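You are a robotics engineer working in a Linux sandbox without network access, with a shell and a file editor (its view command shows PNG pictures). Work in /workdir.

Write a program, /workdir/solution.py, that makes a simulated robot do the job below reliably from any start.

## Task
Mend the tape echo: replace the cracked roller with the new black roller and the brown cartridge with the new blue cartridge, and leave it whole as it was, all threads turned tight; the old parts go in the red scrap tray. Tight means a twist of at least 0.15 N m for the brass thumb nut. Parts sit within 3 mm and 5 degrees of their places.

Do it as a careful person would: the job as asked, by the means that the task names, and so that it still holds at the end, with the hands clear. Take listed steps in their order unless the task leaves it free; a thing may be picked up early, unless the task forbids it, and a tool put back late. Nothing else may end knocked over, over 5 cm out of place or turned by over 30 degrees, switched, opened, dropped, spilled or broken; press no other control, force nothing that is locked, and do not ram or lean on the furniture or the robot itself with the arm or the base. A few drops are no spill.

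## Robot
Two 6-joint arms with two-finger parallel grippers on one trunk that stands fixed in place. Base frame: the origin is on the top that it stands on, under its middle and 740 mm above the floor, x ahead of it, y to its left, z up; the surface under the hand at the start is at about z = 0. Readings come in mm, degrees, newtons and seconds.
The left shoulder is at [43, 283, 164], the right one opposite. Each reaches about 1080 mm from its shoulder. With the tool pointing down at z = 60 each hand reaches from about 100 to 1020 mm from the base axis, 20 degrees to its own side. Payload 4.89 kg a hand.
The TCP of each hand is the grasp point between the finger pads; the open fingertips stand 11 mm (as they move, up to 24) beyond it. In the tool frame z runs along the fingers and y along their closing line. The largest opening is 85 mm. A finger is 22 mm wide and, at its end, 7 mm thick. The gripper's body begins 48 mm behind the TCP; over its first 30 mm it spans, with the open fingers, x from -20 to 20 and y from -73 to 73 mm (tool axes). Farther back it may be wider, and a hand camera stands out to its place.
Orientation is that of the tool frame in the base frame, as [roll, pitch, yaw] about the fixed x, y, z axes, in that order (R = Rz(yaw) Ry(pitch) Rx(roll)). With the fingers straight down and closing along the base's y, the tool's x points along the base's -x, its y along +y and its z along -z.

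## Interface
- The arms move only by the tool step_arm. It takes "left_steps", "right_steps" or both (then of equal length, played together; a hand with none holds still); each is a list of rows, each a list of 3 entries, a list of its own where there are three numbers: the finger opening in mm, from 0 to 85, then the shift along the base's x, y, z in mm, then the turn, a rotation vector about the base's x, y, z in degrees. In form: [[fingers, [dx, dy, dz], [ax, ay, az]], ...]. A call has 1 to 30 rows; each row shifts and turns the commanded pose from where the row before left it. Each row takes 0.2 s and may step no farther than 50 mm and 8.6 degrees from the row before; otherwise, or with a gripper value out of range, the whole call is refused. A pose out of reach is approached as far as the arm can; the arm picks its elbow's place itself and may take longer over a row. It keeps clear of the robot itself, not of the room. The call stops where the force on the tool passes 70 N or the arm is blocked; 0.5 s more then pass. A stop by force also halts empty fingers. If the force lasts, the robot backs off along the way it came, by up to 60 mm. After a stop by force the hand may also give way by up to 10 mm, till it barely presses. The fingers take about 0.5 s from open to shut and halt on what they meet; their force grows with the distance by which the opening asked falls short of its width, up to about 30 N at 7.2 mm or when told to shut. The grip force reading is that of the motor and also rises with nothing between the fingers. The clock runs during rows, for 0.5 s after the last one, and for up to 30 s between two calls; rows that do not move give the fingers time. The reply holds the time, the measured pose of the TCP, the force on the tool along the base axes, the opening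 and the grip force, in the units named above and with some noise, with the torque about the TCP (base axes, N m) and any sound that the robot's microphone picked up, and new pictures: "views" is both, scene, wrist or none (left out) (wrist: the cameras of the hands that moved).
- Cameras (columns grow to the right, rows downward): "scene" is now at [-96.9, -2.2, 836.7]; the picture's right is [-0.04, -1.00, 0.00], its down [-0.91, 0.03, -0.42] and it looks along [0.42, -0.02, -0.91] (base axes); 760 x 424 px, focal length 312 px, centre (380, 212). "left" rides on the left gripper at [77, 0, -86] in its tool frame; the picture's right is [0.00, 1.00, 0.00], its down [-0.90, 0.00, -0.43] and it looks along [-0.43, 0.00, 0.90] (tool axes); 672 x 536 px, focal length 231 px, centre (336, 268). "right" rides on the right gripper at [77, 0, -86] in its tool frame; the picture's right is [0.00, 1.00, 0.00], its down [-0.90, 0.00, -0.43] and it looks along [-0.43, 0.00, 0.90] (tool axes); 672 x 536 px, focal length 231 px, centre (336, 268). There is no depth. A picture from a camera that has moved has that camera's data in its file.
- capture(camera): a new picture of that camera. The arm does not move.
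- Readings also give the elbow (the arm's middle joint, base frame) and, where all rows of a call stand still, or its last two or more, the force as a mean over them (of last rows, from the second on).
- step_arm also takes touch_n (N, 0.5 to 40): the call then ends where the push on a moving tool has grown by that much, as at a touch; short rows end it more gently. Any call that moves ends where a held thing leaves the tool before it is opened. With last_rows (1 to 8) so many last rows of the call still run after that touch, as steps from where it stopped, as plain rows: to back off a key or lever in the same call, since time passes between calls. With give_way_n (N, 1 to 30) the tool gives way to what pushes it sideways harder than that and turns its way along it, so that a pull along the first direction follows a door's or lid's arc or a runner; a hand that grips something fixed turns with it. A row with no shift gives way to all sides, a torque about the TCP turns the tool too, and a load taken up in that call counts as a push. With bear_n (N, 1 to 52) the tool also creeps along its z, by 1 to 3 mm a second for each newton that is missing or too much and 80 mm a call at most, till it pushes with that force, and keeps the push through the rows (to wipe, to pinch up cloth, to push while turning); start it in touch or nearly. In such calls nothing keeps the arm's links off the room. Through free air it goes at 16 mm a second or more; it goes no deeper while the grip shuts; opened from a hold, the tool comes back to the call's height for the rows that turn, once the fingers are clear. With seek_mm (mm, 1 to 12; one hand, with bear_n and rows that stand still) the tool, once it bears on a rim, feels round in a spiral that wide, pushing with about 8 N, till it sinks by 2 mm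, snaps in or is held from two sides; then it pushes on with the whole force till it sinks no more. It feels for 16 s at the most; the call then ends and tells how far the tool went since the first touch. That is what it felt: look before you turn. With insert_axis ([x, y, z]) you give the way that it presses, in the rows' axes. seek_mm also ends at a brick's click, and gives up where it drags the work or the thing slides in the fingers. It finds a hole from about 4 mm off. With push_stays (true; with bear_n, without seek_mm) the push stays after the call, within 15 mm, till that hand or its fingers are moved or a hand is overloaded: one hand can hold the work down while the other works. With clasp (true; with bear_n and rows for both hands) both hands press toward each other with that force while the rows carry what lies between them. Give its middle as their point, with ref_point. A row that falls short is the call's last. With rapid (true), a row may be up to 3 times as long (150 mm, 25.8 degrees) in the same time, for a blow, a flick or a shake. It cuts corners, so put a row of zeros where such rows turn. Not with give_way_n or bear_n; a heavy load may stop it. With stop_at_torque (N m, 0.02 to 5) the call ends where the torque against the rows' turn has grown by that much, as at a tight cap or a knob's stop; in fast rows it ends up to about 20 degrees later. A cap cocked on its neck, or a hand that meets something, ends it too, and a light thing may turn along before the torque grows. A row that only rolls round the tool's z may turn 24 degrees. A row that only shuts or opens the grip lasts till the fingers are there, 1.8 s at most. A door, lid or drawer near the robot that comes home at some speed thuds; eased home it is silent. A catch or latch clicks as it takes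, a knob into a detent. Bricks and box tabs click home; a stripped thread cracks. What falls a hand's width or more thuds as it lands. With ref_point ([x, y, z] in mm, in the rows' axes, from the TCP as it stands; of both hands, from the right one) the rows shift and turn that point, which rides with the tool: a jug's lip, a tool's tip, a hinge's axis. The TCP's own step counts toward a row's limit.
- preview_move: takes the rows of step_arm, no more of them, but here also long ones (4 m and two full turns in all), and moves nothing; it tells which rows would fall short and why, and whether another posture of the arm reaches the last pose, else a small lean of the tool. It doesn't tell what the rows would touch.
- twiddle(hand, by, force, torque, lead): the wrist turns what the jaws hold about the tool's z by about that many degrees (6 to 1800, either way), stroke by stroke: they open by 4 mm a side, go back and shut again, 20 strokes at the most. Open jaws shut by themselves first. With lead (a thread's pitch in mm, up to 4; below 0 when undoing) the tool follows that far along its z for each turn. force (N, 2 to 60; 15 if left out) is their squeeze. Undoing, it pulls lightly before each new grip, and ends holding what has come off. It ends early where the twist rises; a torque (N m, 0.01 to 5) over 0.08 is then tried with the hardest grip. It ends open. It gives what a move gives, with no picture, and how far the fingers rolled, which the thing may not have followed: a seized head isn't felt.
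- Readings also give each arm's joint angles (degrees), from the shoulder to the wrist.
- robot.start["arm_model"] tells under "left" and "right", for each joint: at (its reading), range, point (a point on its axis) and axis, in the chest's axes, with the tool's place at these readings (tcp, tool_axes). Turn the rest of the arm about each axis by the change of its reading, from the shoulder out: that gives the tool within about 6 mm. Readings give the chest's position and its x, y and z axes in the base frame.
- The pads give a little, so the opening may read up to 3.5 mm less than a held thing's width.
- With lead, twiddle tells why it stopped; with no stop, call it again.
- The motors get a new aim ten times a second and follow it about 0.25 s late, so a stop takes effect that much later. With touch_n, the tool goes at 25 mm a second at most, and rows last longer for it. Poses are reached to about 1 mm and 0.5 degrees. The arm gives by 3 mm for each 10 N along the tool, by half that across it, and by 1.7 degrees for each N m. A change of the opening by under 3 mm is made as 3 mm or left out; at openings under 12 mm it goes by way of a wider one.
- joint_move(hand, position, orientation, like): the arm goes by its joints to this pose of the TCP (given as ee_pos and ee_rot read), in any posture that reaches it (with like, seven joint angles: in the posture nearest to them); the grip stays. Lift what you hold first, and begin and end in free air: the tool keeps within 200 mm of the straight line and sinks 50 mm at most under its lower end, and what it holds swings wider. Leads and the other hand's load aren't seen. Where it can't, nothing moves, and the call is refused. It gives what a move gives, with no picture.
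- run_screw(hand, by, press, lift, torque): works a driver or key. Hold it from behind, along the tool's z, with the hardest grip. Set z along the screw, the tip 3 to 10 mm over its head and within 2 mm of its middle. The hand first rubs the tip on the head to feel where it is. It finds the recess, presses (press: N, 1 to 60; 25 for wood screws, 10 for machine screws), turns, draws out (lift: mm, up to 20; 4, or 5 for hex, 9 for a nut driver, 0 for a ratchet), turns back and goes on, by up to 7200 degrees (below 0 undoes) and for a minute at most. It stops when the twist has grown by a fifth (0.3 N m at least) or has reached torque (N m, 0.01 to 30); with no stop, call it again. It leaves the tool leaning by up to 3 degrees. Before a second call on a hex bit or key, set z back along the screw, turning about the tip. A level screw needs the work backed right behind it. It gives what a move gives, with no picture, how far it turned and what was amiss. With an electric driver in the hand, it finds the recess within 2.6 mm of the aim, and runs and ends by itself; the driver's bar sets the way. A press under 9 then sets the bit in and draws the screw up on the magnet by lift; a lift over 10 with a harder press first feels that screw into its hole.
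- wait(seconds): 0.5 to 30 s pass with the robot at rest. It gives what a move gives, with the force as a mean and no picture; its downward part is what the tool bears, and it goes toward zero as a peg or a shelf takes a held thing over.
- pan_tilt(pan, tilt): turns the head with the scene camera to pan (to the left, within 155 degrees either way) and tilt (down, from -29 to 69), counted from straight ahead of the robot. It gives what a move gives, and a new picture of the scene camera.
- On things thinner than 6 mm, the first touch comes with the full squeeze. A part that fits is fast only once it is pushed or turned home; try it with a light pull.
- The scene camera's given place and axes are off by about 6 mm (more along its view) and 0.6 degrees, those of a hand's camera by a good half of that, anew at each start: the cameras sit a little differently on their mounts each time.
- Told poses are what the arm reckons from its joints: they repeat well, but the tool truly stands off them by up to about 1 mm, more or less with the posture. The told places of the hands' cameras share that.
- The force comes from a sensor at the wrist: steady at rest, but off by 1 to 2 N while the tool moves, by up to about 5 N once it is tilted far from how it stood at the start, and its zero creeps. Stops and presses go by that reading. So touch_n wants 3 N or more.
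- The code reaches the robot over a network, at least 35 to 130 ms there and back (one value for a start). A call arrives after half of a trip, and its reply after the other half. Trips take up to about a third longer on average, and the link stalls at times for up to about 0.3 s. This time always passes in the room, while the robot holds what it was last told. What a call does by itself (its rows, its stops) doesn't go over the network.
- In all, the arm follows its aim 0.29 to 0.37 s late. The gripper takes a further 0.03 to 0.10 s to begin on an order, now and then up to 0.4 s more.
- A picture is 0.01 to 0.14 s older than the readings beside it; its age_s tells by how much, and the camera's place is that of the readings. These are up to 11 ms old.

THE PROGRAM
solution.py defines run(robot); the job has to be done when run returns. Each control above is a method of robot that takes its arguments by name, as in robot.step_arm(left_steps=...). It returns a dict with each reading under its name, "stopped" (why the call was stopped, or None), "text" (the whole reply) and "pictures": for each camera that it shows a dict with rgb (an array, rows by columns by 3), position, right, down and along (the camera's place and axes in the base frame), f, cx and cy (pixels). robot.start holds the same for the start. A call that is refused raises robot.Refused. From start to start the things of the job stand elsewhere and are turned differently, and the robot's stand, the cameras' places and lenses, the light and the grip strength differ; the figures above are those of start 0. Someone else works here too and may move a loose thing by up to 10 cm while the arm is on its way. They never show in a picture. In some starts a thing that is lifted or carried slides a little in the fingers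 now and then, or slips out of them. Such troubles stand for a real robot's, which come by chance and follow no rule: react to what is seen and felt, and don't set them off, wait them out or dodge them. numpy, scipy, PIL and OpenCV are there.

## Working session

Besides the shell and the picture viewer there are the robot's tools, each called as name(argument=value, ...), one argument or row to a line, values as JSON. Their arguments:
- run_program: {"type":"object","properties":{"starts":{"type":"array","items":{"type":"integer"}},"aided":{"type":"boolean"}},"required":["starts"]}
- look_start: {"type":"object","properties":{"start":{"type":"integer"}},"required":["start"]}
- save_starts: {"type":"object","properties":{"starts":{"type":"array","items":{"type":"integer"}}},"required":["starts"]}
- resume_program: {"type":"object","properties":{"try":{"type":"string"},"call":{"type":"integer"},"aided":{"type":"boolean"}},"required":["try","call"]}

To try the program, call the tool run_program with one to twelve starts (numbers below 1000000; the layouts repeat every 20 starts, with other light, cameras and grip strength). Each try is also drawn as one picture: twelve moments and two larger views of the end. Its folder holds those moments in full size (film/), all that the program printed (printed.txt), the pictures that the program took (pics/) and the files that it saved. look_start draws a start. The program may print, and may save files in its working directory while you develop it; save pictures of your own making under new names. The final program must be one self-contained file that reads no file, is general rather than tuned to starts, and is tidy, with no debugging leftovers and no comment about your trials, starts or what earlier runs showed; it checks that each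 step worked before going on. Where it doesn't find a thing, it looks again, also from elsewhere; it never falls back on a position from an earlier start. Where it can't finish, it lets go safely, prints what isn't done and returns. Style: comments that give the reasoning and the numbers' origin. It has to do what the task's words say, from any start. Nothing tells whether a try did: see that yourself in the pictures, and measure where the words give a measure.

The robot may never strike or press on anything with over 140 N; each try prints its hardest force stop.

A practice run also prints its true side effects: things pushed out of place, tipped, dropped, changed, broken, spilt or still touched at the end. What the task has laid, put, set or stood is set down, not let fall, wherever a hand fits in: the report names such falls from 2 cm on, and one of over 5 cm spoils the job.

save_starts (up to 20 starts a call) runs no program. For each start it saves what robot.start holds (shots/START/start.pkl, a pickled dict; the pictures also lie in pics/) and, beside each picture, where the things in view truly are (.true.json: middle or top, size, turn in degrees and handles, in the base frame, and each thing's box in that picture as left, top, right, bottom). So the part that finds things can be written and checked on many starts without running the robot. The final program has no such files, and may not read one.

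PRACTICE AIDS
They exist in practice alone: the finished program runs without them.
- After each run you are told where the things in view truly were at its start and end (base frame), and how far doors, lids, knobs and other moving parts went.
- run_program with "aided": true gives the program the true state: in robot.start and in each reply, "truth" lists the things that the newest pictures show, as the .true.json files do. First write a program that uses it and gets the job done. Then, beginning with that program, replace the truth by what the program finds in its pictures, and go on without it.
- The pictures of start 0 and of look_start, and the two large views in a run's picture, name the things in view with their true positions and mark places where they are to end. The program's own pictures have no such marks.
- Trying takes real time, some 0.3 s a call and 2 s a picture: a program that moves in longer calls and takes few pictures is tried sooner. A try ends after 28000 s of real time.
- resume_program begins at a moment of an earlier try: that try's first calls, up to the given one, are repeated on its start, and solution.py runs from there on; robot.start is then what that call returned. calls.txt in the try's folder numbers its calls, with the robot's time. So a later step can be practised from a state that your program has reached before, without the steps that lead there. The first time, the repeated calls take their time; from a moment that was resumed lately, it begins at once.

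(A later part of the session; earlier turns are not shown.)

```bash
cd /workdir; cat > lib0.py <<'EOF'
import numpy as np, cv2, json, pickle
from scipy.spatial.transform import Rotation as Rot

def down(yaw=0., pitch=0.):
    """tool down; yaw about base z, 0 = camera toward the robot; pitch>0 swings fingers forward"""
    return Rot.from_euler('z', yaw, degrees=True) * Rot.from_euler('y', -pitch, degrees=True) * Rot.from_euler('xyz', [180, 0, 180], degrees=True)

class B:
    def __init__(s, robot):
        s.r = robot; s.last = robot.start
        s.grip = {h: min(85, robot.start[h+'_width']) for h in ('left','right')}
        s.n = 0
    def pos(s, h): return np.array(s.last[h+'_ee_pos'], float)
    def rot(s, h): return Rot.from_euler('xyz', s.last[h+'_ee_rot'], degrees=True)
    def show(s, h, tag=''):
        l = s.last
        print(tag, h, 't', l['time_s'], l[h+'_ee_pos'], l[h+'_ee_rot'], 'F', l[h+'_contact_force'], 'T', l[h+'_wrist_torque'], 'w', l[h+'_width'], l[h+'_grasp_force'], 'j', l[h+'_joint angles'], 'stop', l['stopped'])
        extra = [x for x in l['text'].split('\n') if not x.startswith(('left_','right_','time_s','chest','head pan'))]
        if extra: print('     >>', extra)
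    def step(s, h, rows, **k):
        s.last = s.r.step_arm(**{h+'_steps': rows}, **k); return s.last
    def go(s, h, p=None, R=None, g=None, v=45., tag='', still=0, **k):
        if g is not None: s.grip[h] = g
        d = np.zeros(3) if p is None else np.array(p, float) - s.pos(h)
        a = np.zeros(3) if R is None else (R * s.rot(h).inv()).as_rotvec(degrees=True)
        n = int(max(1, np.ceil(np.linalg.norm(d)/v), np.ceil(np.linalg.norm(a)/8.)))
        rows = [[s.grip[h], (d/n).tolist(), (a/n).tolist()]]*n + [[s.grip[h],[0,0,0],[0,0,0]]]*still
        while rows:
            s.step(h, rows[:30], **k); rows = rows[30:]
            if s.last['stopped']: break
        s.show(h, 'go '+tag)
    def rel(s, h, d, **k): s.go(h, s.pos(h)+np.array(d, float), **k)
    def hand(s, h, g, tag=''):
        s.grip[h] = g; s.step(h, [[g,[0,0,0],[0,0,0]]]*3); s.show(h, 'hand '+tag)
    def snap(s, cam, name):
        r = s.r.capture(camera=cam); s.last = r
        p = r['pictures'][cam]
        pickle.dump(dict(pic=p, read={k: v for k, v in r.items() if k != 'pictures'}), open(name+'.pkl', 'wb'))
        cv2.imwrite(name+'.png', p['rgb'][..., ::-1])
        return r
    def truth(s, name):
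        return [t for t in s.last.get('truth', []) if name in t['name']]
EOF
cat > mk.sh <<'EOF'
#!/bin/bash
cat /workdir/lib0.py "$1" > /workdir/solution.py
EOF
chmod +x mk.sh
cat > e1.py <<'EOF'

def run(robot):
    b = B(robot)
    print(robot.start.get('truth'))
    print([m for m in dir(robot) if not m.startswith('_')])
    b.go('right', [450,-400,330])
    b.go('left', [400,200,330])
    b.go('left', [420,130,290], down(0,38)); b.snap('left','leaf1')
    b.go('left', [450,130,250], down(0,38)); b.snap('left','leaf2')
    b.go('left', [450,30,250], down(0,38)); b.snap('left','leaf3')
    b.go('left', [450,-70,250], down(0,38)); b.snap('left','leaf4')
    b.go('left', [440,-70,180], down(0,30)); b.snap('left','leaf5')
    b.go('left', [440,130,180], down(0,30)); b.snap('left','leaf6')
    b.go('left', [300,15,250], down(0,0)); b.snap('left','top1')
    b.go('left', [296,99,160], down(0,0)); r=b.snap('left','nut1')
    print(r['text']); print(r.get('truth'))
    b.go('left', [296,99,250], down(0,0))
    b.go('left', [379,260,250], down(0,0))
    b.go('left', [379,260,60], down(0,0)); b.snap('left','roller1')
    b.go('left', [320,354,70], down(0,0)); b.snap('left','cart1')
    b.go('left', [320,354,250], down(0,0))
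EOF
./mk.sh e1.py
```

```text
(no output)
```

run_program(
  starts=[0],
  aided=true,
)

```text
start 0: the program crashed; ended at 6 s after 4 calls; force stops 0; side effects: none; picture: runs/002_start0/film.png
truly, at the start (base frame, mm): green tape echo middle [259.0, 18.0, 65.0], turned -96.0 degrees; new black roller middle [379.0, 260.0, 15.0], turned -101.0 degrees; blue cartridge middle [300.0, 354.0, 17.0], turned -74.0 degrees; cream head cover middle [287.0, 15.0, 107.0], turned -96.0 degrees; brass thumb nut middle [296.0, 99.0, 122.0], turned -96.0 degrees; brass thumb nut middle [277.0, -70.0, 122.0], turned -96.0 degrees; scrap tray top [314.0, -225.0, 4.0], turned -99.0 degrees; tape echo leaflet middle [580.0, 30.0, 133.0], turned -90.0 degrees; green t-shirt middle [566.0, -347.0, 34.0], its own corners (two of the hem, then the upper outer ends) [[497.0, -347.0, 2.0], [554.0, -347.0, 1.0], [594.0, -441.0, 1.0], [507.0, -265.0, 5.0]], the middle of its top edge [657.0, -353.0, 2.0], 21% lying open; red scrap tray middle [314.0, -225.0, 13.0], turned -99.0 degrees; napkin middle [582.0, 412.0, 18.0], its own corners [[606.0, 521.0, 1.0], [562.0, 439.0, 2.0], [546.0, 280.0, 1.0], [634.0, 389.0, 1.0]], 26% lying open; spares board middle [347.0, 288.0, 4.0], turned -97.0 degrees
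truly, at the end (base frame, mm): green tape echo middle [259.0, 18.0, 65.0], turned -96.0 degrees; new black roller middle [379.0, 260.0, 15.0], turned -101.0 degrees; blue cartridge middle [300.0, 354.0, 17.0], turned -74.0 degrees; cream head cover middle [287.0, 15.0, 107.0], turned -96.0 degrees; brass thumb nut middle [296.0, 99.0, 122.0], turned -96.0 degrees; brass thumb nut middle [277.0, -70.0, 122.0], turned -96.0 degrees; scrap tray top [314.0, -225.0, 4.0], turned -99.0 degrees; tape echo leaflet middle [580.0, 30.0, 133.0], turned -90.0 degrees; green t-shirt middle [566.0, -347.0, 34.0], its own corners (two of the hem, then the upper outer ends) [[497.0, -347.0, 2.0], [554.0, -347.0, 1.0], [594.0, -441.0, 1.0], [507.0, -265.0, 5.0]], the middle of its top edge [657.0, -353.0, 2.0], 21% lying open; spares board middle [347.0, 288.0, 4.0], turned -97.0 degrees; red scrap tray middle [314.0, -225.0, 13.0], turned -99.0 degrees; napkin middle [582.0, 412.0, 18.0], its own corners [[606.0, 521.0, 1.0], [562.0, 439.0, 2.0], [546.0, 280.0, 1.0], [634.0, 389.0, 1.0]], 26% lying open
.0, 133.0], 'size': [420.0, 193.0, 265.0], 'yaw': -90.0, 'tilt': 0, 'foot_top_z': [0.0, 265.0]}, {'name': 'green t-shirt', 'centre': [566.0, -347.0, 34.0], 'corners': [[556.0, -456.0, 9.0], [668.0, -371.0, 2.0], [491.0, -244.0, 6.0], [459.0, -328.0, 13.0]], 'top_z': 120.0, 'own_corners': [[497.0, -347.0, 2.0], [554.0, -347.0, 1.0], [594.0, -441.0, 1.0], [507.0, -265.0, 5.0]], 'lies_open': 0.21, 'neck': [657.0, -353.0, 2.0]}, {'name': 'red scrap tray', 'centre': [314.0, -225.0, 13.0], 'size': [150.0, 120.0, 25.0], 'yaw': -99.0, 'tilt': 0, 'foot_top_z': [0.0, 25.0]}, {'name': 'napkin', 'centre': [582.0, 412.0, 18.0], 'corners': [[546.0, 280.0, 1.0], [606.0, 521.0, 1.0], [606.0, 521.0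, 1.0], [491.0, 337.0, 5.0]], 'top_z': 58.0, 'own_corners': [[606.0, 521.0, 1.0], [562.0, 439.0, 2.0], [546.0, 280.0, 1.0], [634.0, 389.0, 1.0]], 'lies_open': 0.26}, {'name': 'spares board', 'centre': [347.0, 288.0, 4.0], 'size': [150.0, 100.0, 8.0], 'yaw': -97.0, 'tilt': 0, 'foot_top_z': [0.0, 8.0]}]
['Refused', 'start']
go  right t 2.1 [449.7, -400.4, 330.3] [179.7, 0.1, 179.9] F [0.2, -0.7, -0.5] T [0.09, 0.03, -0.03] w 85.2 0.0 j [-17.4, -17.3, 0.0, 106.9, 89.7, 89.6, -17.4] stop None
     >> ["right joints allow a turn about the tool's z of: [190.0, -150.0]"]
go  left t 3.4 [400.0, 200.2, 329.8] [179.9, 0.2, -180.0] F [0.4, 0.1, 0.3] T [0.0, 0.05, 0.01] w 85.2 0.1 j [13.6, -15.1, 0.0, 105.5, 90.5, 90.1, 13.6] stop None
     >> ["left joints allow a turn about the tool's z of: [180.0, -160.0]"]
go  left t 5.4 [420.0, 130.3, 290.1] [180.0, 38.0, 179.8] F [-0.4, -2.2, -1.2] T [0.25, -0.19, 0.2] w 85.2 0.0 j [31.9, -15.6, 0.0, 127.8, 145.7, 108.8, 25.9] stop None
     >> ["left joints allow a turn about the tool's z of: [200.0, -150.0]"]
Traceback (most recent call last):
  File "solution.py", line 51, in run
    b.go('left', [450,130,250], down(0,38)); b.snap('left','leaf2')
    ~~~~^^^^^^^^^^^^^^^^^^^^^^^^^^^^^^^^^^^
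  File "solution.py", line 24, in go
    d = np.zeros(3) if p is None else np.array(p, float) - s.pos(h)
                                                           ~~~~~^^^
  File "solution.py", line 13, in pos
    def pos(s, h): return np.array(s.last[h+'_ee_pos'], float)
                                   ~~~~~~^^^^^^^^^^^^^
KeyError: 'left_ee_pos'
```

```bash
cd /workdir; python3 - <<'EOF'
s=open('lib0.py').read()
s=s.replace("r = s.r.capture(camera=cam); s.last = r\n","r = s.r.capture(camera=cam); s.tr = r.get('truth')\n")
s=s.replace("read={k: v for k, v in r.items() if k != 'pictures'})","read={k: v for k, v in s.last.items() if k != 'pictures'}, truth=r.get('truth'))")
s=s.replace("s.last.get('truth', [])","(s.tr or [])").replace("s.n = 0","s.tr = robot.start.get('truth')")
open('lib0.py','w').write(s)
EOF
sed -i "s/    print(robot.start.get('truth'))//" e1.py; ./mk.sh e1.py; ls runs/002_start0; cat runs/002_start0/calls.txt
```

```text
calls.txt
film
film.png
leaf1.pkl
leaf1.png
pics
printed.txt
solution.py
1 2.1 s step_arm
2 3.4 s step_arm
3 5.4 s step_arm
4 5.5 s capture
```

run_program(
  starts=[0],
  aided=true,
)

```text
start 0: the program ran to its end; ended at 24 s after 25 calls; force stops 0; side effects: none; picture: runs/003_start0/film.png
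truly, at the start (base frame, mm): green tape echo middle [259.0, 18.0, 65.0], turned -96.0 degrees; new black roller middle [379.0, 260.0, 15.0], turned -101.0 degrees; blue cartridge middle [300.0, 354.0, 17.0], turned -74.0 degrees; cream head cover middle [287.0, 15.0, 107.0], turned -96.0 degrees; brass thumb nut middle [296.0, 99.0, 122.0], turned -96.0 degrees; brass thumb nut middle [277.0, -70.0, 122.0], turned -96.0 degrees; scrap tray top [314.0, -225.0, 4.0], turned -99.0 degrees; tape echo leaflet middle [580.0, 30.0, 133.0], turned -90.0 degrees; green t-shirt middle [566.0, -347.0, 34.0], its own corners (two of the hem, then the upper outer ends) [[497.0, -347.0, 2.0], [554.0, -347.0, 1.0], [594.0, -441.0, 1.0], [507.0, -265.0, 5.0]], the middle of its top edge [657.0, -353.0, 2.0], 21% lying open; red scrap tray middle [314.0, -225.0, 13.0], turned -99.0 degrees; napkin middle [582.0, 412.0, 18.0], its own corners [[606.0, 521.0, 1.0], [562.0, 439.0, 2.0], [546.0, 280.0, 1.0], [634.0, 389.0, 1.0]], 26% lying open; spares board middle [347.0, 288.0, 4.0], turned -97.0 degrees
truly, at the end (base frame, mm): green tape echo middle [259.0, 18.0, 65.0], turned -96.0 degrees; new black roller middle [379.0, 260.0, 15.0], turned -101.0 degrees; blue cartridge middle [300.0, 354.0, 17.0], turned -74.0 degrees; cream head cover middle [287.0, 15.0, 107.0], turned -96.0 degrees; brass thumb nut middle [296.0, 99.0, 122.0], turned -96.0 degrees; brass thumb nut middle [277.0, -70.0, 122.0], turned -96.0 degrees; scrap tray top [314.0, -225.0, 4.0], turned -99.0 degrees; spares board middle [347.0, 288.0, 4.0], turned -97.0 degrees; green t-shirt middle [566.0, -347.0, 34.0], its own corners (two of the hem, then the upper outer ends) [[497.0, -347.0, 2.0],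 [554.0, -347.0, 1.0], [594.0, -441.0, 1.0], [507.0, -265.0, 5.0]], the middle of its top edge [657.0, -353.0, 2.0], 21% lying open; napkin middle [582.0, 412.0, 18.0], its own corners [[606.0, 521.0, 1.0], [562.0, 439.0, 2.0], [546.0, 280.0, 1.0], [634.0, 389.0, 1.0]], 26% lying open; red scrap tray middle [314.0, -225.0, 13.0], turned -99.0 degrees; tape echo leaflet middle [580.0, 30.0, 133.0], turned -90.0 degrees
.0]}, {'name': 'brass thumb nut', 'centre': [277.0, -70.0, 122.0], 'size': [26.0, 26.0, 13.0], 'yaw': -96.0, 'tilt': 0, 'foot_top_z': [116.0, 129.0]}, {'name': 'scrap tray', 'top': [314.0, -225.0, 4.0], 'size': [144.0, 114.0], 'yaw': -99.0}, {'name': 'spares board', 'centre': [347.0, 288.0, 4.0], 'size': [150.0, 100.0, 8.0], 'yaw': -97.0, 'tilt': 0, 'foot_top_z': [0.0, 8.0]}, {'name': 'tape echo leaflet', 'centre': [580.0, 30.0, 133.0], 'size': [420.0, 193.0, 265.0], 'yaw': -90.0, 'tilt': 0, 'foot_top_z': [0.0, 265.0]}, {'name': 'green t-shirt', 'centre': [566.0, -347.0, 34.0], 'corners': [[556.0, -456.0, 9.0], [668.0, -371.0, 2.0], [491.0, -244.0, 6.0], [459.0, -328.0, 13.0]], 'top_z': 120.0, 'own_corners': [[497.0, -347.0, 2.0], [554.0, -347.0, 1.0], [594.0, -441.0, 1.0], [507.0, -265.0, 5.0]], 'lies_open': 0.21, 'neck': [657.0, -353.0, 2.0]}, {'name': 'red scrap tray', 'centre': [314.0, -225.0, 13.0], 'size': [150.0, 120.0, 25.0], 'yaw': -99.0, 'tilt': 0, 'foot_top_z': [0.0, 25.0]}, {'name': 'napkin', 'centre': [582.0, 412.0, 18.0], 'corners': [[546.0, 280.0, 1.0], [606.0, 521.0, 1.0], [606.0, 521.0, 1.0], [491.0, 337.0, 5.0]], 'top_z': 58.0, 'own_corners': [[606.0, 521.0, 1.0], [562.0, 439.0, 2.0], [546.0, 280.0, 1.0], [634.0, 389.0, 1.0]], 'lies_open': 0.26}]
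go  left t 17.5 [295.6, 99.0, 249.5] [179.9, 0.1, 179.9] F [0.3, 0.0, -0.3] T [0.03, 0.03, -0.01] w 85.2 0.1 j [34.2, -14.7, 0.0, 117.0, 102.4, 90.1, 34.0] stop None
     >> ["left joints allow a turn about the tool's z of: [210.0, -140.0]"]
go  left t 19.2 [379.9, 259.6, 250.1] [180.0, -0.2, -179.7] F [0.0, -0.2, -0.4] T [0.05, -0.02, 0.02] w 85.2 0.1 j [4.6, -21.2, 0.0, 121.1, 99.8, 90.0, 4.9] stop None
     >> ["left joints allow a turn about the tool's z of: [180.0, -170.0]"]
go  left t 20.9 [378.5, 259.6, 60.0] [179.7, -0.2, 179.9] F [0.1, -0.4, 0.0] T [0.06, -0.02, 0.01] w 85.2 0.1 j [4.8, -5.0, 0.0, 141.7, 136.4, 90.3, 4.7] stop None
     >> ["left joints allow a turn about the tool's z of: [180.0, -170.0]"]
go  left t 22.3 [320.3, 354.1, 69.7] [-179.5, 0.1, 179.8] F [0.2, -0.1, 0.0] T [0.04, 0.03, 0.0] w 85.2 0.1 j [-16.3, -25.2, 0.0, 152.4, 127.2, 89.5, -16.5] stop None
     >> ["left joints allow a turn about the tool's z of: [160.0, -190.0]"]
go  left t 24.2 [319.5, 354.6, 250.9] [179.9, 0.2, -179.7] F [-0.2, 0.0, -0.5] T [0.02, -0.03, -0.01] w 85.2 0.1 j [-15.8, -37.9, 0.0, 128.9, 91.2, 90.0, -15.5] stop None
     >> ["left joints allow a turn about the tool's z of: [160.0, -190.0]"]
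```

```bash
cd /workdir; cat runs/003_start0/printed.txt | cut -c1-260; cat > mont.py <<'EOF'
import sys,cv2,numpy as np
# usage: mont.py out cols scale [rot] files...
out,cols,sc=sys.argv[1],int(sys.argv[2]),float(sys.argv[3]); fs=sys.argv[4:]
rot=False; crop=None
while fs[0]=='rot' or fs[0].startswith('crop='):
    if fs[0]=='rot': rot=True
    else: crop=[int(x) for x in fs[0][5:].split(',')]
    fs=fs[1:]
ims=[]
for f in fs:
    im=cv2.imread(f)
    if crop: im=im[crop[1]:crop[3],crop[0]:crop[2]]
    if rot: im=im[::-1,::-1]
    im=cv2.resize(im,None,fx=sc,fy=sc,interpolation=cv2.INTER_CUBIC if sc>=1 else cv2.INTER_AREA)
    cv2.putText(im,'/'.join(f.split('/')[1:])[-40:],(5,16),0,.5,(0,255,255),1); ims.append(im)
H=max(i.shape[0] for i in ims); W=max(i.shape[1] for i in ims)
ims=[cv2.copyMakeBorder(i,0,H-i.shape[0],0,W-i.shape[1],0) for i in ims]
while len(ims)%cols: ims.append(ims[0]*0)
cv2.imwrite(out,np.vstack([np.hstack(ims[i:i+cols]) for i in range(0,len(ims),cols)]))
EOF
R=runs/003_start0; python3 mont.py v/a.png 2 1.4 rot $R/leaf2.png $R/leaf4.png $R/leaf6.png $R/leaf5.png; python3 mont.py v/b.png 2 1.4 $R/top1.png $R/nut1.png $R/roller1.png $R/cart1.png
```

```text
['Refused', 'start']
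go  right t 2.1 [449.5, -400.3, 329.5] [179.6, 0.1, 179.9] F [0.1, -0.8, -0.7] T [0.1, 0.03, -0.01] w 85.2 0.0 j [-17.4, -17.3, 0.0, 107.0, 89.8, 89.6, -17.4] stop None
     >> ["right joints allow a turn about the tool's z of: [190.0, -150.0]"]
go  left t 3.4 [400.2, 200.2, 329.4] [179.9, 0.2, -180.0] F [0.5, -0.3, 0.3] T [0.05, 0.06, 0.03] w 85.2 0.1 j [13.6, -15.0, 0.0, 105.5, 90.6, 90.1, 13.6] stop None
     >> ["left joints allow a turn about the tool's z of: [180.0, -160.0]"]
go  left t 5.4 [419.9, 130.4, 290.7] [180.0, 38.0, 179.8] F [-0.4, -2.2, -1.3] T [0.24, -0.19, 0.2] w 85.2 0.1 j [31.9, -15.7, 0.0, 127.7, 145.7, 108.8, 25.9] stop None
     >> ["left joints allow a turn about the tool's z of: [200.0, -150.0]"]
go  left t 6.7 [450.3, 129.9, 250.1] [-180.0, 37.8, -179.8] F [-0.2, -2.6, -0.8] T [0.28, -0.12, 0.26] w 85.2 0.0 j [29.5, -9.1, 0.0, 129.5, 154.4, 107.7, 24.3] stop None
     >> ["left joints allow a turn about the tool's z of: [200.0, -150.0]"]
go  left t 8.3 [449.8, 30.3, 249.3] [-179.8, 37.8, -179.9] F [0.2, -2.1, -1.0] T [0.23, -0.09, 0.2] w 85.2 0.0 j [41.2, 1.9, 0.0, 118.6, 150.8, 113.7, 34.7] stop None
     >> ["left joints allow a turn about the tool's z of: [210.0, -140.0]"]
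go  left t 9.8 [450.2, -70.5, 250.5] [180.0, 38.2, -179.9] F [-0.1, -2.1, -0.8] T [0.24, -0.1, 0.21] w 85.2 0.0 j [49.7, 12.8, 0.0, 105.0, 144.8, 118.2, 42.9] stop None
     >> ["left joints allow a turn about the tool's z of: [210.0, -130.0]"]
go  left t 11.1 [440.4, -69.9, 179.9] [179.8, 30.4, 179.9] F [0.3, -1.9, -0.8] T [0.23, -0.04, 0.15] w 85.2 0.1 j [48.3, 16.3, 0.0, 107.7, 145.2, 112.3, 44.1] stop None
     >> ["left joints allow a turn about the tool's z of: [210.0, -130.0]"]
go  left t 12.9 [439.6, 130.6, 179.6] [-179.6, 29.5, 179.9] F [0.3, -1.9, -1.3] T [0.23, -0.08, 0.16] w 85.2 0.0 j [27.6, -4.5, 0.0, 132.7, 155.1, 102.7, 24.3] stop None
     >> ["left joints allow a turn about the tool's z of: [200.0, -150.0]"]
go  left t 14.8 [299.7, 14.7, 251.0] [179.5, 0.4, 179.9] F [0.2, -0.1, 0.0] T [0.04, 0.03, 0.0] w 85.2 0.1 j [43.2, -3.7, 0.0, 107.8, 104.0, 90.6, 43.1] stop None
     >> ["left joints allow a turn about the tool's z of: [210.0, -130.0]"]
go  left t 16.2 [296.5, 99.6, 160.1] [-179.6, -0.2, 179.9] F [0.3, -0.3, 0.0] T [0.05, 0.03, 0.0] w 85.2 0.1 j [33.6, -10.0, 0.0, 127.4, 117.5, 89.6, 33.5] stop None
     >> ["left joints allow a turn about the tool's z of: [200.0, -140.0]"]
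taken
[{'name': 'green tape echo', 'centre': [259.0, 18.0, 65.0], 'size': [270.0, 180.0, 130.0], 'yaw': -96.0, 'tilt': 0, 'foot_top_z': [0.0, 130.0]}, {'name': 'new black roller', 'centre': [379.0, 260.0, 15.0], 'size': [25.0, 24.0, 13.0], 'yaw': -101.0, 'tilt': 0, 
go  left t 17.5 [295.6, 99.0, 249.5] [179.9, 0.1, 179.9] F [0.3, 0.0, -0.3] T [0.03, 0.03, -0.01] w 85.2 0.1 j [34.2, -14.7, 0.0, 117.0, 102.4, 90.1, 34.0] stop None
     >> ["left joints allow a turn about the tool's z of: [210.0, -140.0]"]
go  left t 19.2 [379.9, 259.6, 250.1] [180.0, -0.2, -179.7] F [0.0, -0.2, -0.4] T [0.05, -0.02, 0.02] w 85.2 0.1 j [4.6, -21.2, 0.0, 121.1, 99.8, 90.0, 4.9] stop None
     >> ["left joints allow a turn about the tool's z of: [180.0, -170.0]"]
go  left t 20.9 [378.5, 259.6, 60.0] [179.7, -0.2, 179.9] F [0.1, -0.4, 0.0] T [0.06, -0.02, 0.01] w 85.2 0.1 j [4.8, -5.0, 0.0, 141.7, 136.4, 90.3, 4.7] stop None
     >> ["left joints allow a turn about the tool's z of: [180.0, -170.0]"]
go  left t 22.3 [320.3, 354.1, 69.7] [-179.5, 0.1, 179.8] F [0.2, -0.1, 0.0] T [0.04, 0.03, 0.0] w 85.2 0.1 j [-16.3, -25.2, 0.0, 152.4, 127.2, 89.5, -16.5] stop None
     >> ["left joints allow a turn about the tool's z of: [160.0, -190.0]"]
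go  left t 24.2 [319.5, 354.6, 250.9] [179.9, 0.2, -179.7] F [-0.2, 0.0, -0.5] T [0.02, -0.03, -0.01] w 85.2 0.1 j [-15.8, -37.9, 0.0, 128.9, 91.2, 90.0, -15.5] stop None
     >> ["left joints allow a turn about the tool's z of: [160.0, -190.0]"]
```

View /workdir/v/a.png

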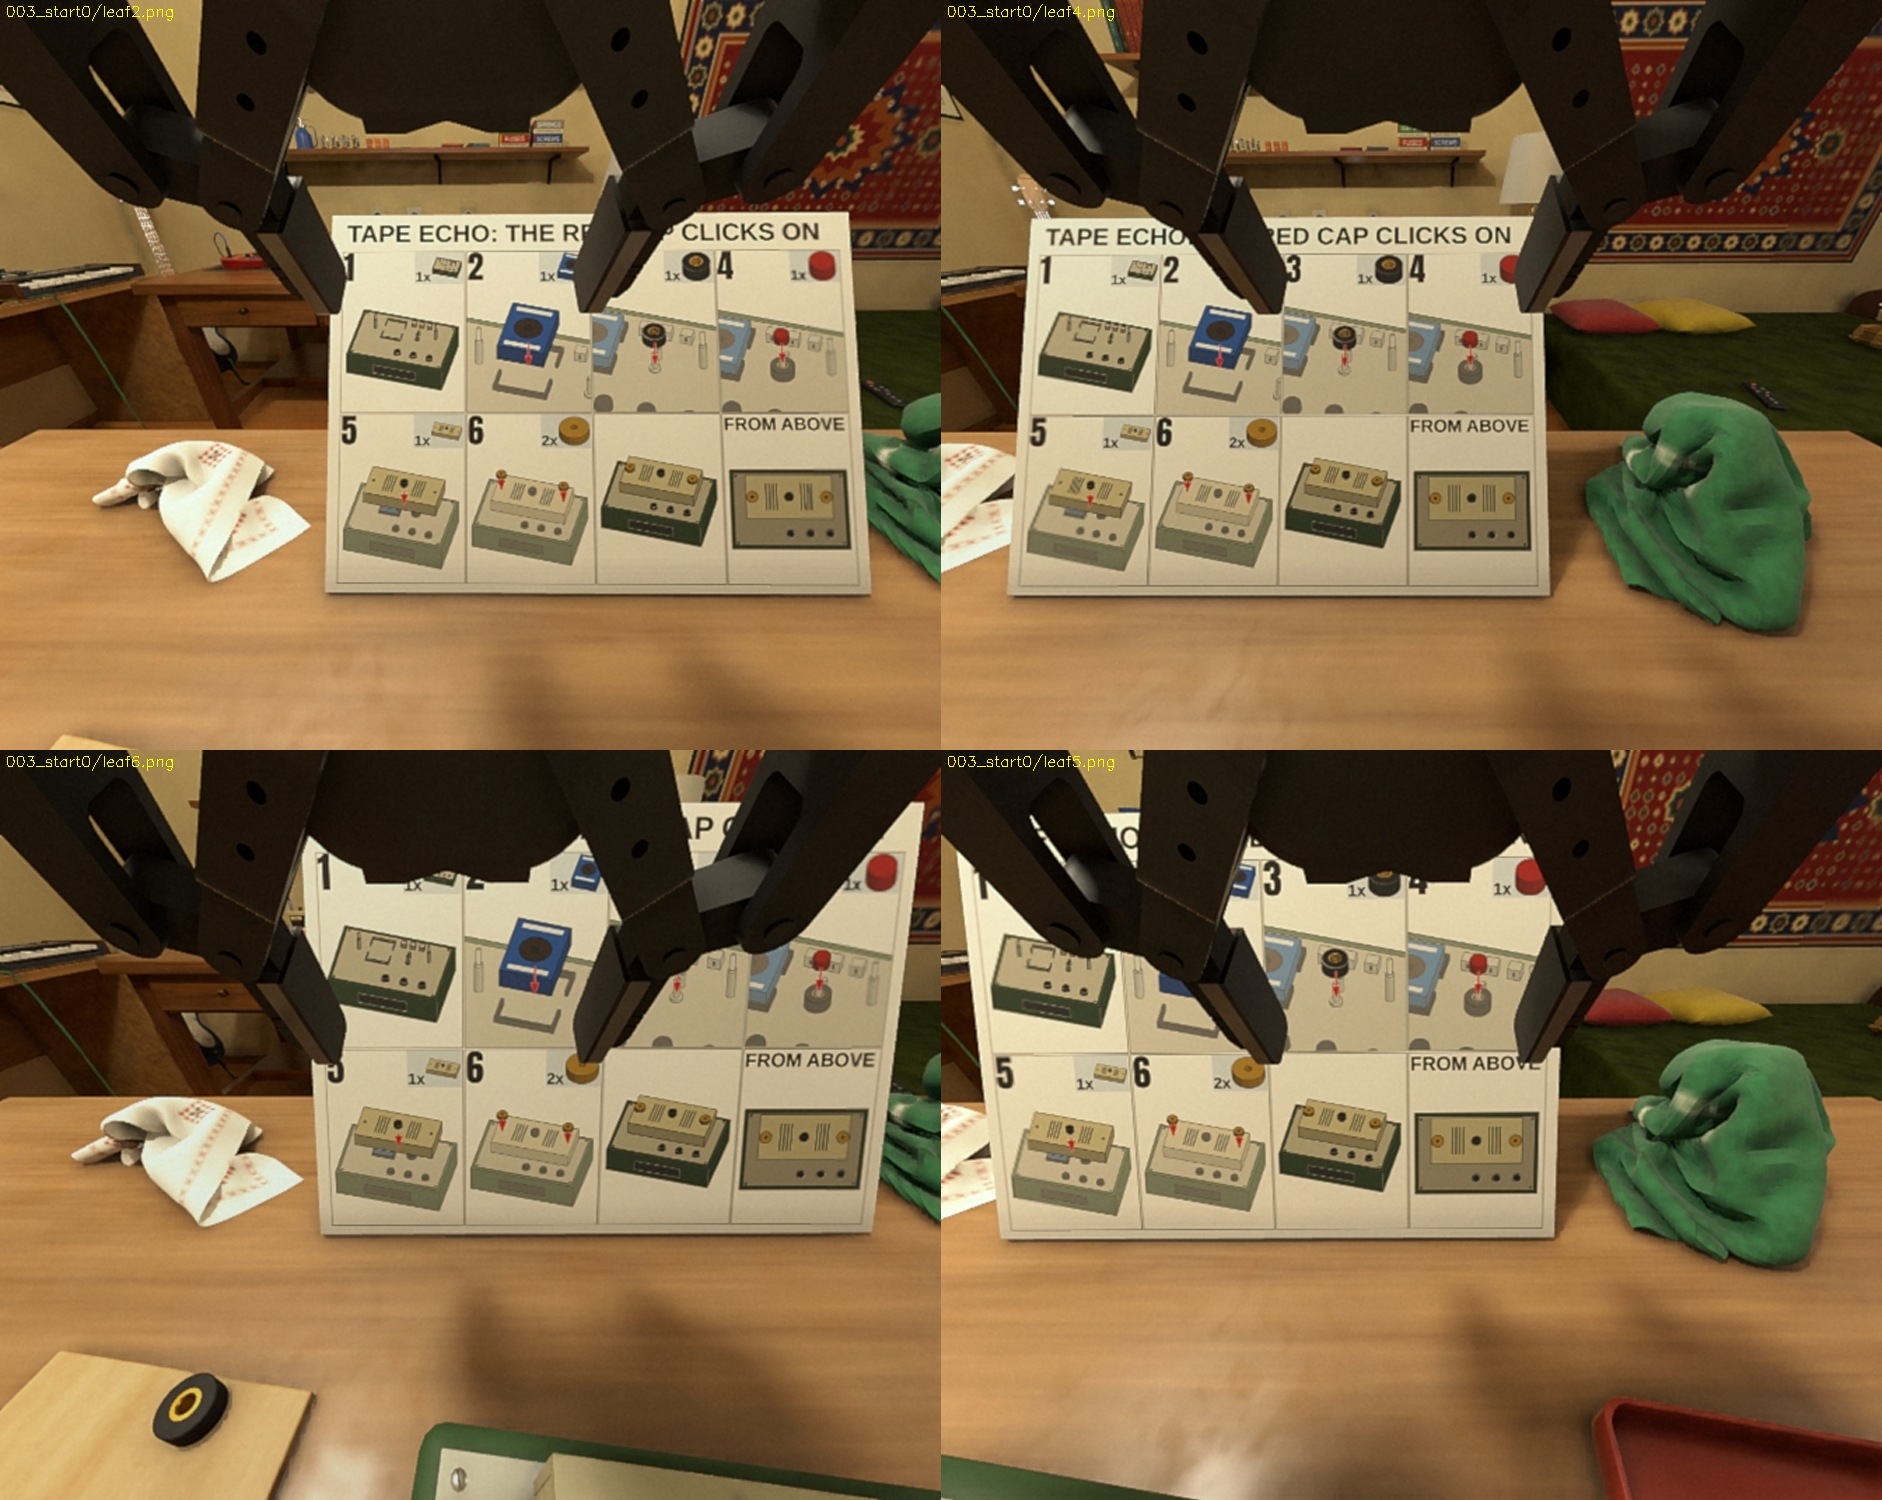

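View /workdir/v/b.png

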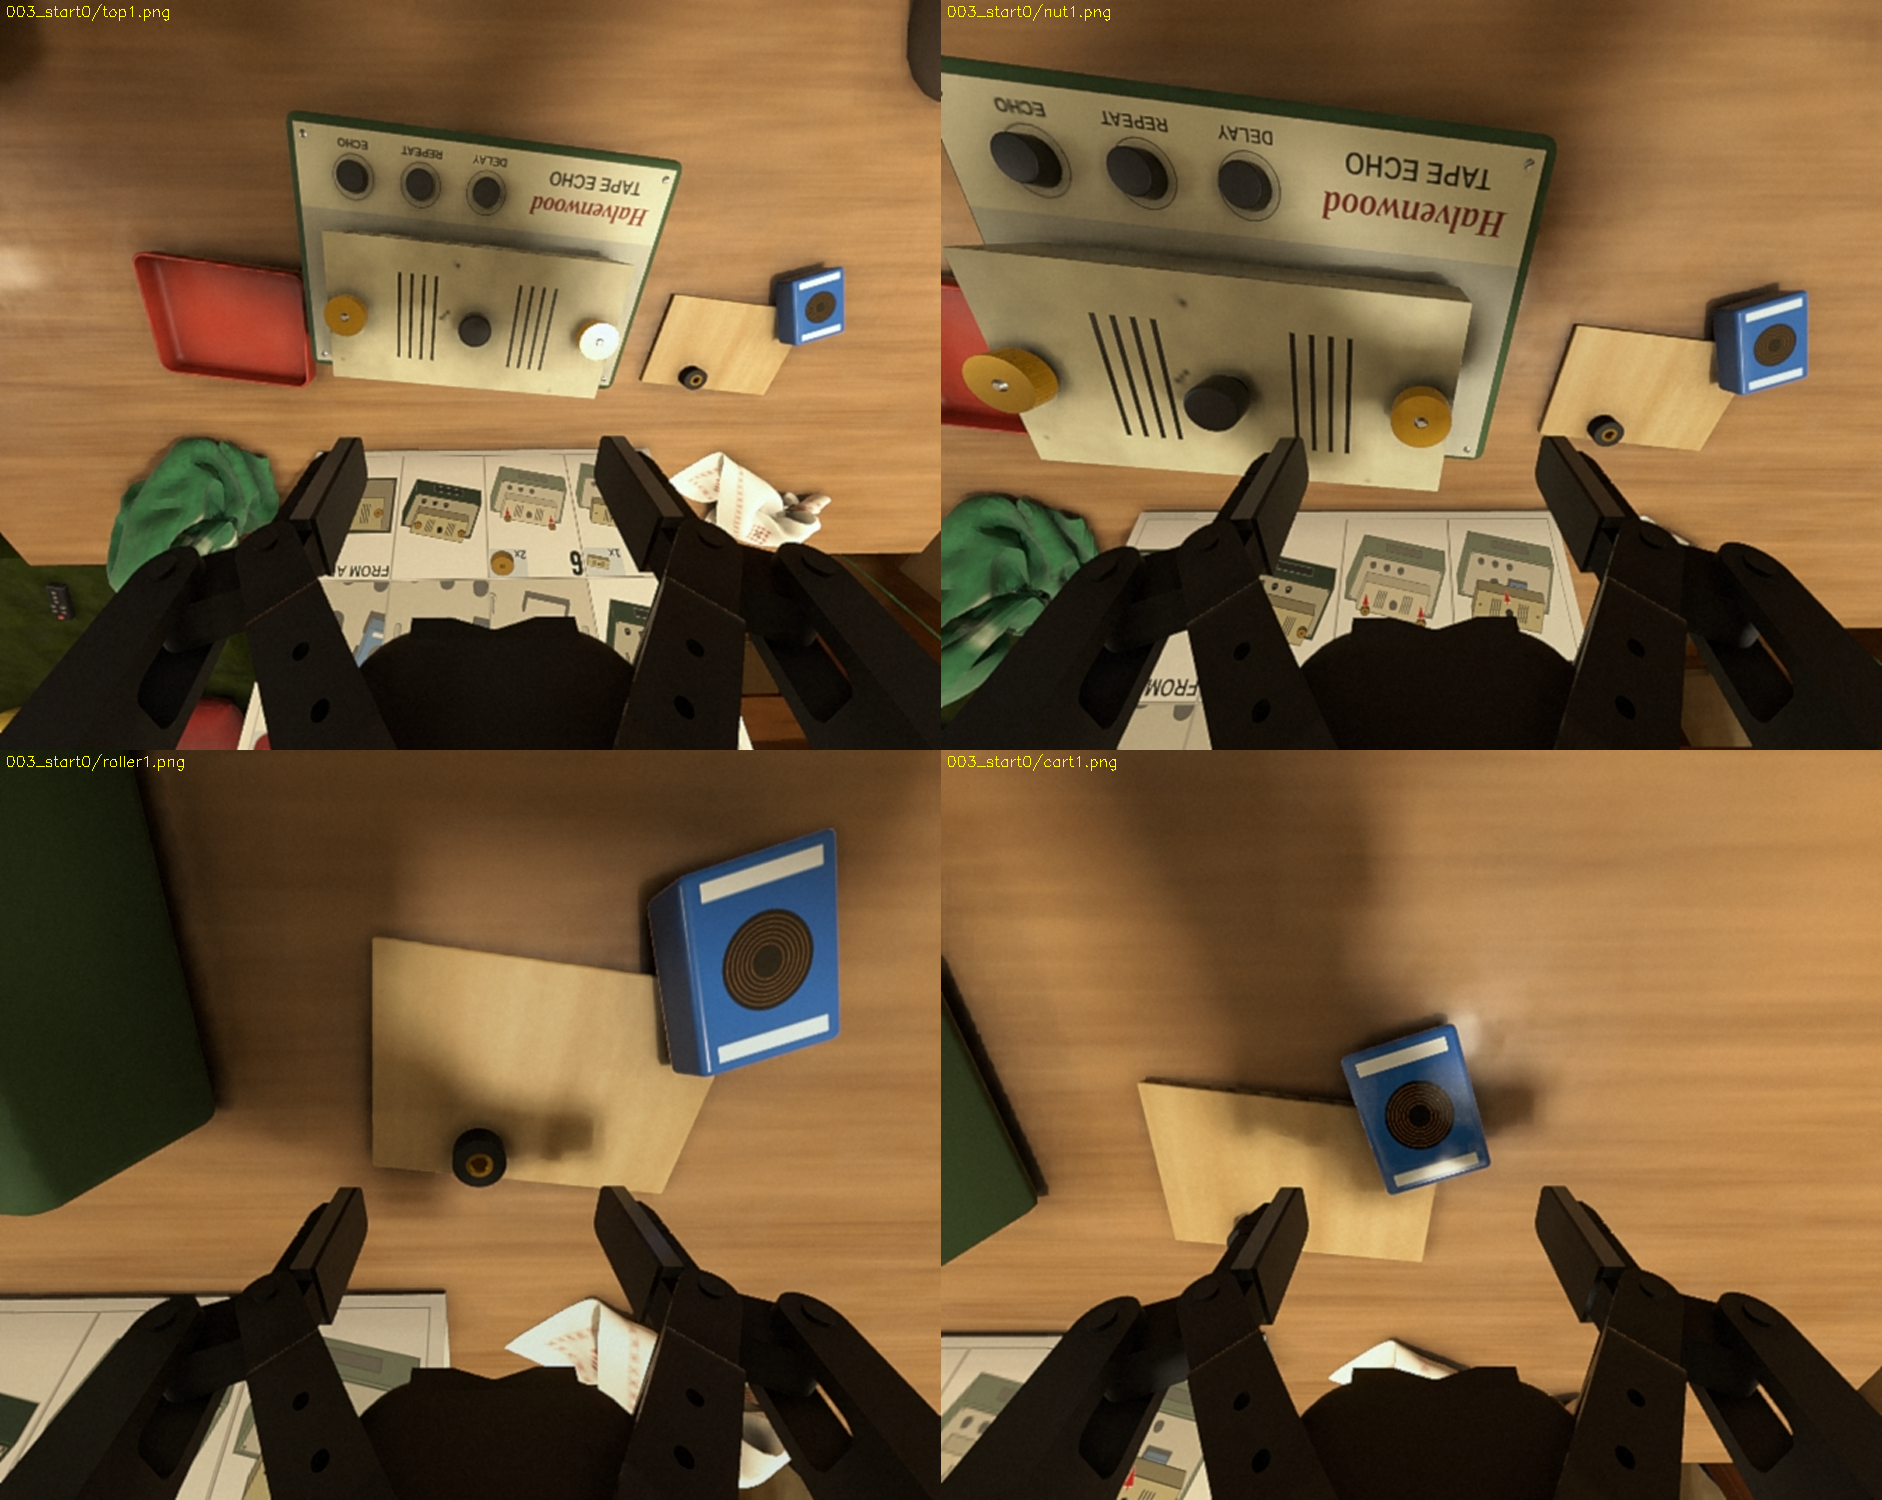

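```bash
cd /workdir; python3 - <<'EOF'
s=open('lib0.py').read()
s=s.replace("('left_','right_','time_s','chest','head pan')","('left_','right_','time_s','chest','head pan','left joints','right joints')")
s+='''
    def tw(s, h, **k):
        s.last = s.r.twiddle(hand=h, **k); s.grip[h] = min(85, s.last[h+'_width']); s.show(h, 'twiddle %s' % k)
        print('    keys', {a: v for a, v in s.last.items() if not a.startswith(('left_','right_','text','truth','chest','head','pictures'))})
    def pt(s, *names):
        for t in (s.tr or []):
            if any(n in t['name'] for n in names): print('    T', t)
'''
open('lib0.py','w').write(s)
EOF
cat > e2.py <<'EOF'

def run(robot):
    b = B(robot)
    L='left'
    b.go('right', [450,-400,330])
    b.go(L, [400,200,330])
    # finger extension at several openings
    b.go(L, [420,150,60], down(0))
    for g in (85,70,55,40,26,12,0):
        b.go(L, [420,150,32], down(0), g=g, still=3)
        b.go(L, [420,150,5], v=2, touch_n=3, tag='touch %d'%g)
        b.last=robot.wait(seconds=0.5); b.show(L,'wait')
    b.go(L, [420,150,200], g=45)
    b.go(L, [296,99,180], down(0))
    b.go(L, [296,99,143], down(0))
    b.go(L, [296,99,143], down(0)); b.snap(L,'a0')
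    b.hand(L, 0); b.snap(L,'a1')
    b.tw(L, by=-360, force=30, lead=-1.0); b.snap(L,'a2'); b.pt('nut')
    b.tw(L, by=-360, force=30, lead=-1.0); b.snap(L,'a3'); b.pt('nut')
    b.tw(L, by=-360, force=30, lead=-1.0); b.snap(L,'a4'); b.pt('nut')
EOF
./mk.sh e2.py
```

```text
(no output)
```

run_program(
  starts=[0],
  aided=true,
)

```text
start 0: the program ran to its end; ended at 165 s after 37 calls; force stops 0; side effects: none; picture: runs/004_start0/film.png
truly, at the start (base frame, mm): green tape echo middle [259.0, 18.0, 65.0], turned -96.0 degrees; new black roller middle [379.0, 260.0, 15.0], turned -101.0 degrees; blue cartridge middle [300.0, 354.0, 17.0], turned -74.0 degrees; cream head cover middle [287.0, 15.0, 107.0], turned -96.0 degrees; brass thumb nut middle [296.0, 99.0, 122.0], turned -96.0 degrees; brass thumb nut middle [277.0, -70.0, 122.0], turned -96.0 degrees; scrap tray top [314.0, -225.0, 4.0], turned -99.0 degrees; tape echo leaflet middle [580.0, 30.0, 133.0], turned -90.0 degrees; green t-shirt middle [566.0, -347.0, 34.0], its own corners (two of the hem, then the upper outer ends) [[497.0, -347.0, 2.0], [554.0, -347.0, 1.0], [594.0, -441.0, 1.0], [507.0, -265.0, 5.0]], the middle of its top edge [657.0, -353.0, 2.0], 21% lying open; red scrap tray middle [314.0, -225.0, 13.0], turned -99.0 degrees; napkin middle [582.0, 412.0, 18.0], its own corners [[606.0, 521.0, 1.0], [562.0, 439.0, 2.0], [546.0, 280.0, 1.0], [634.0, 389.0, 1.0]], 26% lying open; spares board middle [347.0, 288.0, 4.0], turned -97.0 degrees
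truly, at the end (base frame, mm): green tape echo middle [259.0, 18.0, 65.0], turned -96.0 degrees; new black roller middle [379.0, 260.0, 15.0], turned -101.0 degrees; blue cartridge middle [300.0, 354.0, 17.0], turned -74.0 degrees; cream head cover middle [286.0, 15.0, 107.0], turned -96.0 degrees; brass thumb nut middle [295.0, 99.0, 125.0], turned -114.0 degrees; brass thumb nut middle [277.0, -70.0, 122.0], turned -96.0 degrees; scrap tray top [314.0, -225.0, 4.0], turned -99.0 degrees; spares board middle [347.0, 288.0, 4.0], turned -97.0 degrees; tape echo leaflet middle [580.0, 30.0, 133.0], turned -90.0 degrees; green t-shirt middle [566.0, -347.0, 34.0], its own corners (two of the hem, then the upper outer ends) [[497.0, -347.0, 2.0], [554.0, -347.0, 1.0], [594.0, -441.0, 1.0], [507.0, -265.0, 5.0]], the middle of its top edge [657.0, -353.0, 2.0], 21% lying open; red scrap tray middle [314.0, -225.0, 13.0], turned -99.0 degrees; napkin middle [582.0, 412.0, 18.0], its own corners [[606.0, 521.0, 1.0], [562.0, 439.0, 2.0], [546.0, 280.0, 1.0], [634.0, 389.0, 1.0]], 26% lying open
 w 44.8 0.1 j [33.9, -11.3, 0.0, 125.2, 113.9, 89.8, 33.5] stop None
go  left t 44.5 [295.6, 98.8, 143.2] [179.8, -0.3, -179.9] F [0.1, 0.1, 0.5] T [0.03, 0.01, 0.01] w 44.8 0.0 j [34.1, -8.2, 0.0, 128.7, 120.1, 90.1, 34.3] stop None
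go  left t 45.4 [296.4, 99.0, 142.5] [-179.7, 0.2, -179.9] F [-0.1, -0.3, 0.1] T [0.08, -0.03, 0.01] w 44.8 0.1 j [33.9, -8.5, 0.0, 129.3, 121.1, 89.9, 34.0] stop None
hand  left t 47.0 [296.5, 99.5, 142.9] [-179.8, 0.3, -179.8] F [-0.7, 0.3, 1.1] T [0.06, -0.11, 0.07] w 25.6 29.3 j [33.9, -8.6, 0.0, 129.3, 121.0, 90.0, 34.1] stop None
twiddle {'by': -360, 'force': 30, 'lead': -1.0} left t 90.7 [295.6, 99.7, 143.8] [-180.0, 0.6, 179.0] F [0.2, -0.3, -0.2] T [0.08, 0.01, 0.0] w 39.2 0.1 j [34.2, -8.8, 0.0, 129.3, 121.1, 90.3, 33.2] stop None
     >> ['fingers rolled: -360.0', 'strokes: 5']
    keys {'stopped': None, 'time_s': 90.7, 'fingers rolled': -360.0, 'strokes': 5}
    T {'name': 'brass thumb nut', 'centre': [296.0, 99.0, 123.0], 'size': [26.0, 26.0, 13.0], 'yaw': -113.0, 'tilt': 0, 'foot_top_z': [117.0, 130.0]}
    T {'name': 'brass thumb nut', 'centre': [277.0, -70.0, 122.0], 'size': [26.0, 26.0, 13.0], 'yaw': -96.0, 'tilt': 0, 'foot_top_z': [116.0, 129.0]}
twiddle {'by': -360, 'force': 30, 'lead': -1.0} left t 127.3 [295.1, 99.6, 144.4] [179.8, 1.0, 179.0] F [0.1, -0.1, -0.3] T [0.04, 0.01, -0.02] w 36.4 0.1 j [34.4, -8.9, 0.0, 129.4, 121.2, 90.7, 33.5] stop None
     >> ['fingers rolled: -360.0', 'strokes: 4']
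    keys {'stopped': None, 'time_s': 127.3, 'fingers rolled': -360.0, 'strokes': 4}
    T {'name': 'brass thumb nut', 'centre': [295.0, 99.0, 124.0], 'size': [26.0, 26.0, 13.0], 'yaw': -113.0, 'tilt': 0, 'foot_top_z': [118.0, 131.0]}
    T {'name': 'brass thumb nut', 'centre': [277.0, -70.0, 122.0], 'size': [26.0, 26.0, 13.0], 'yaw': -96.0, 'tilt': 0, 'foot_top_z': [116.0, 129.0]}
twiddle {'by': -360, 'force': 30, 'lead': -1.0} left t 165.1 [295.0, 99.6, 145.8] [179.4, 1.3, 179.1] F [0.1, -0.1, -0.5] T [0.04, -0.01, 0.0] w 36.4 0.0 j [34.8, -8.9, 0.0, 129.1, 121.0, 91.2, 33.9] stop None
     >> ['fingers rolled: -360.0', 'strokes: 4']
    keys {'stopped': None, 'time_s': 165.1, 'fingers rolled': -360.0, 'strokes': 4}
    T {'name': 'brass thumb nut', 'centre': [295.0, 99.0, 125.0], 'size': [26.0, 26.0, 13.0], 'yaw': -114.0, 'tilt': 0, 'foot_top_z': [118.0, 131.0]}
    T {'name': 'brass thumb nut', 'centre': [277.0, -70.0, 122.0], 'size': [26.0, 26.0, 13.0], 'yaw': -96.0, 'tilt': 0, 'foot_top_z': [116.0, 129.0]}
```

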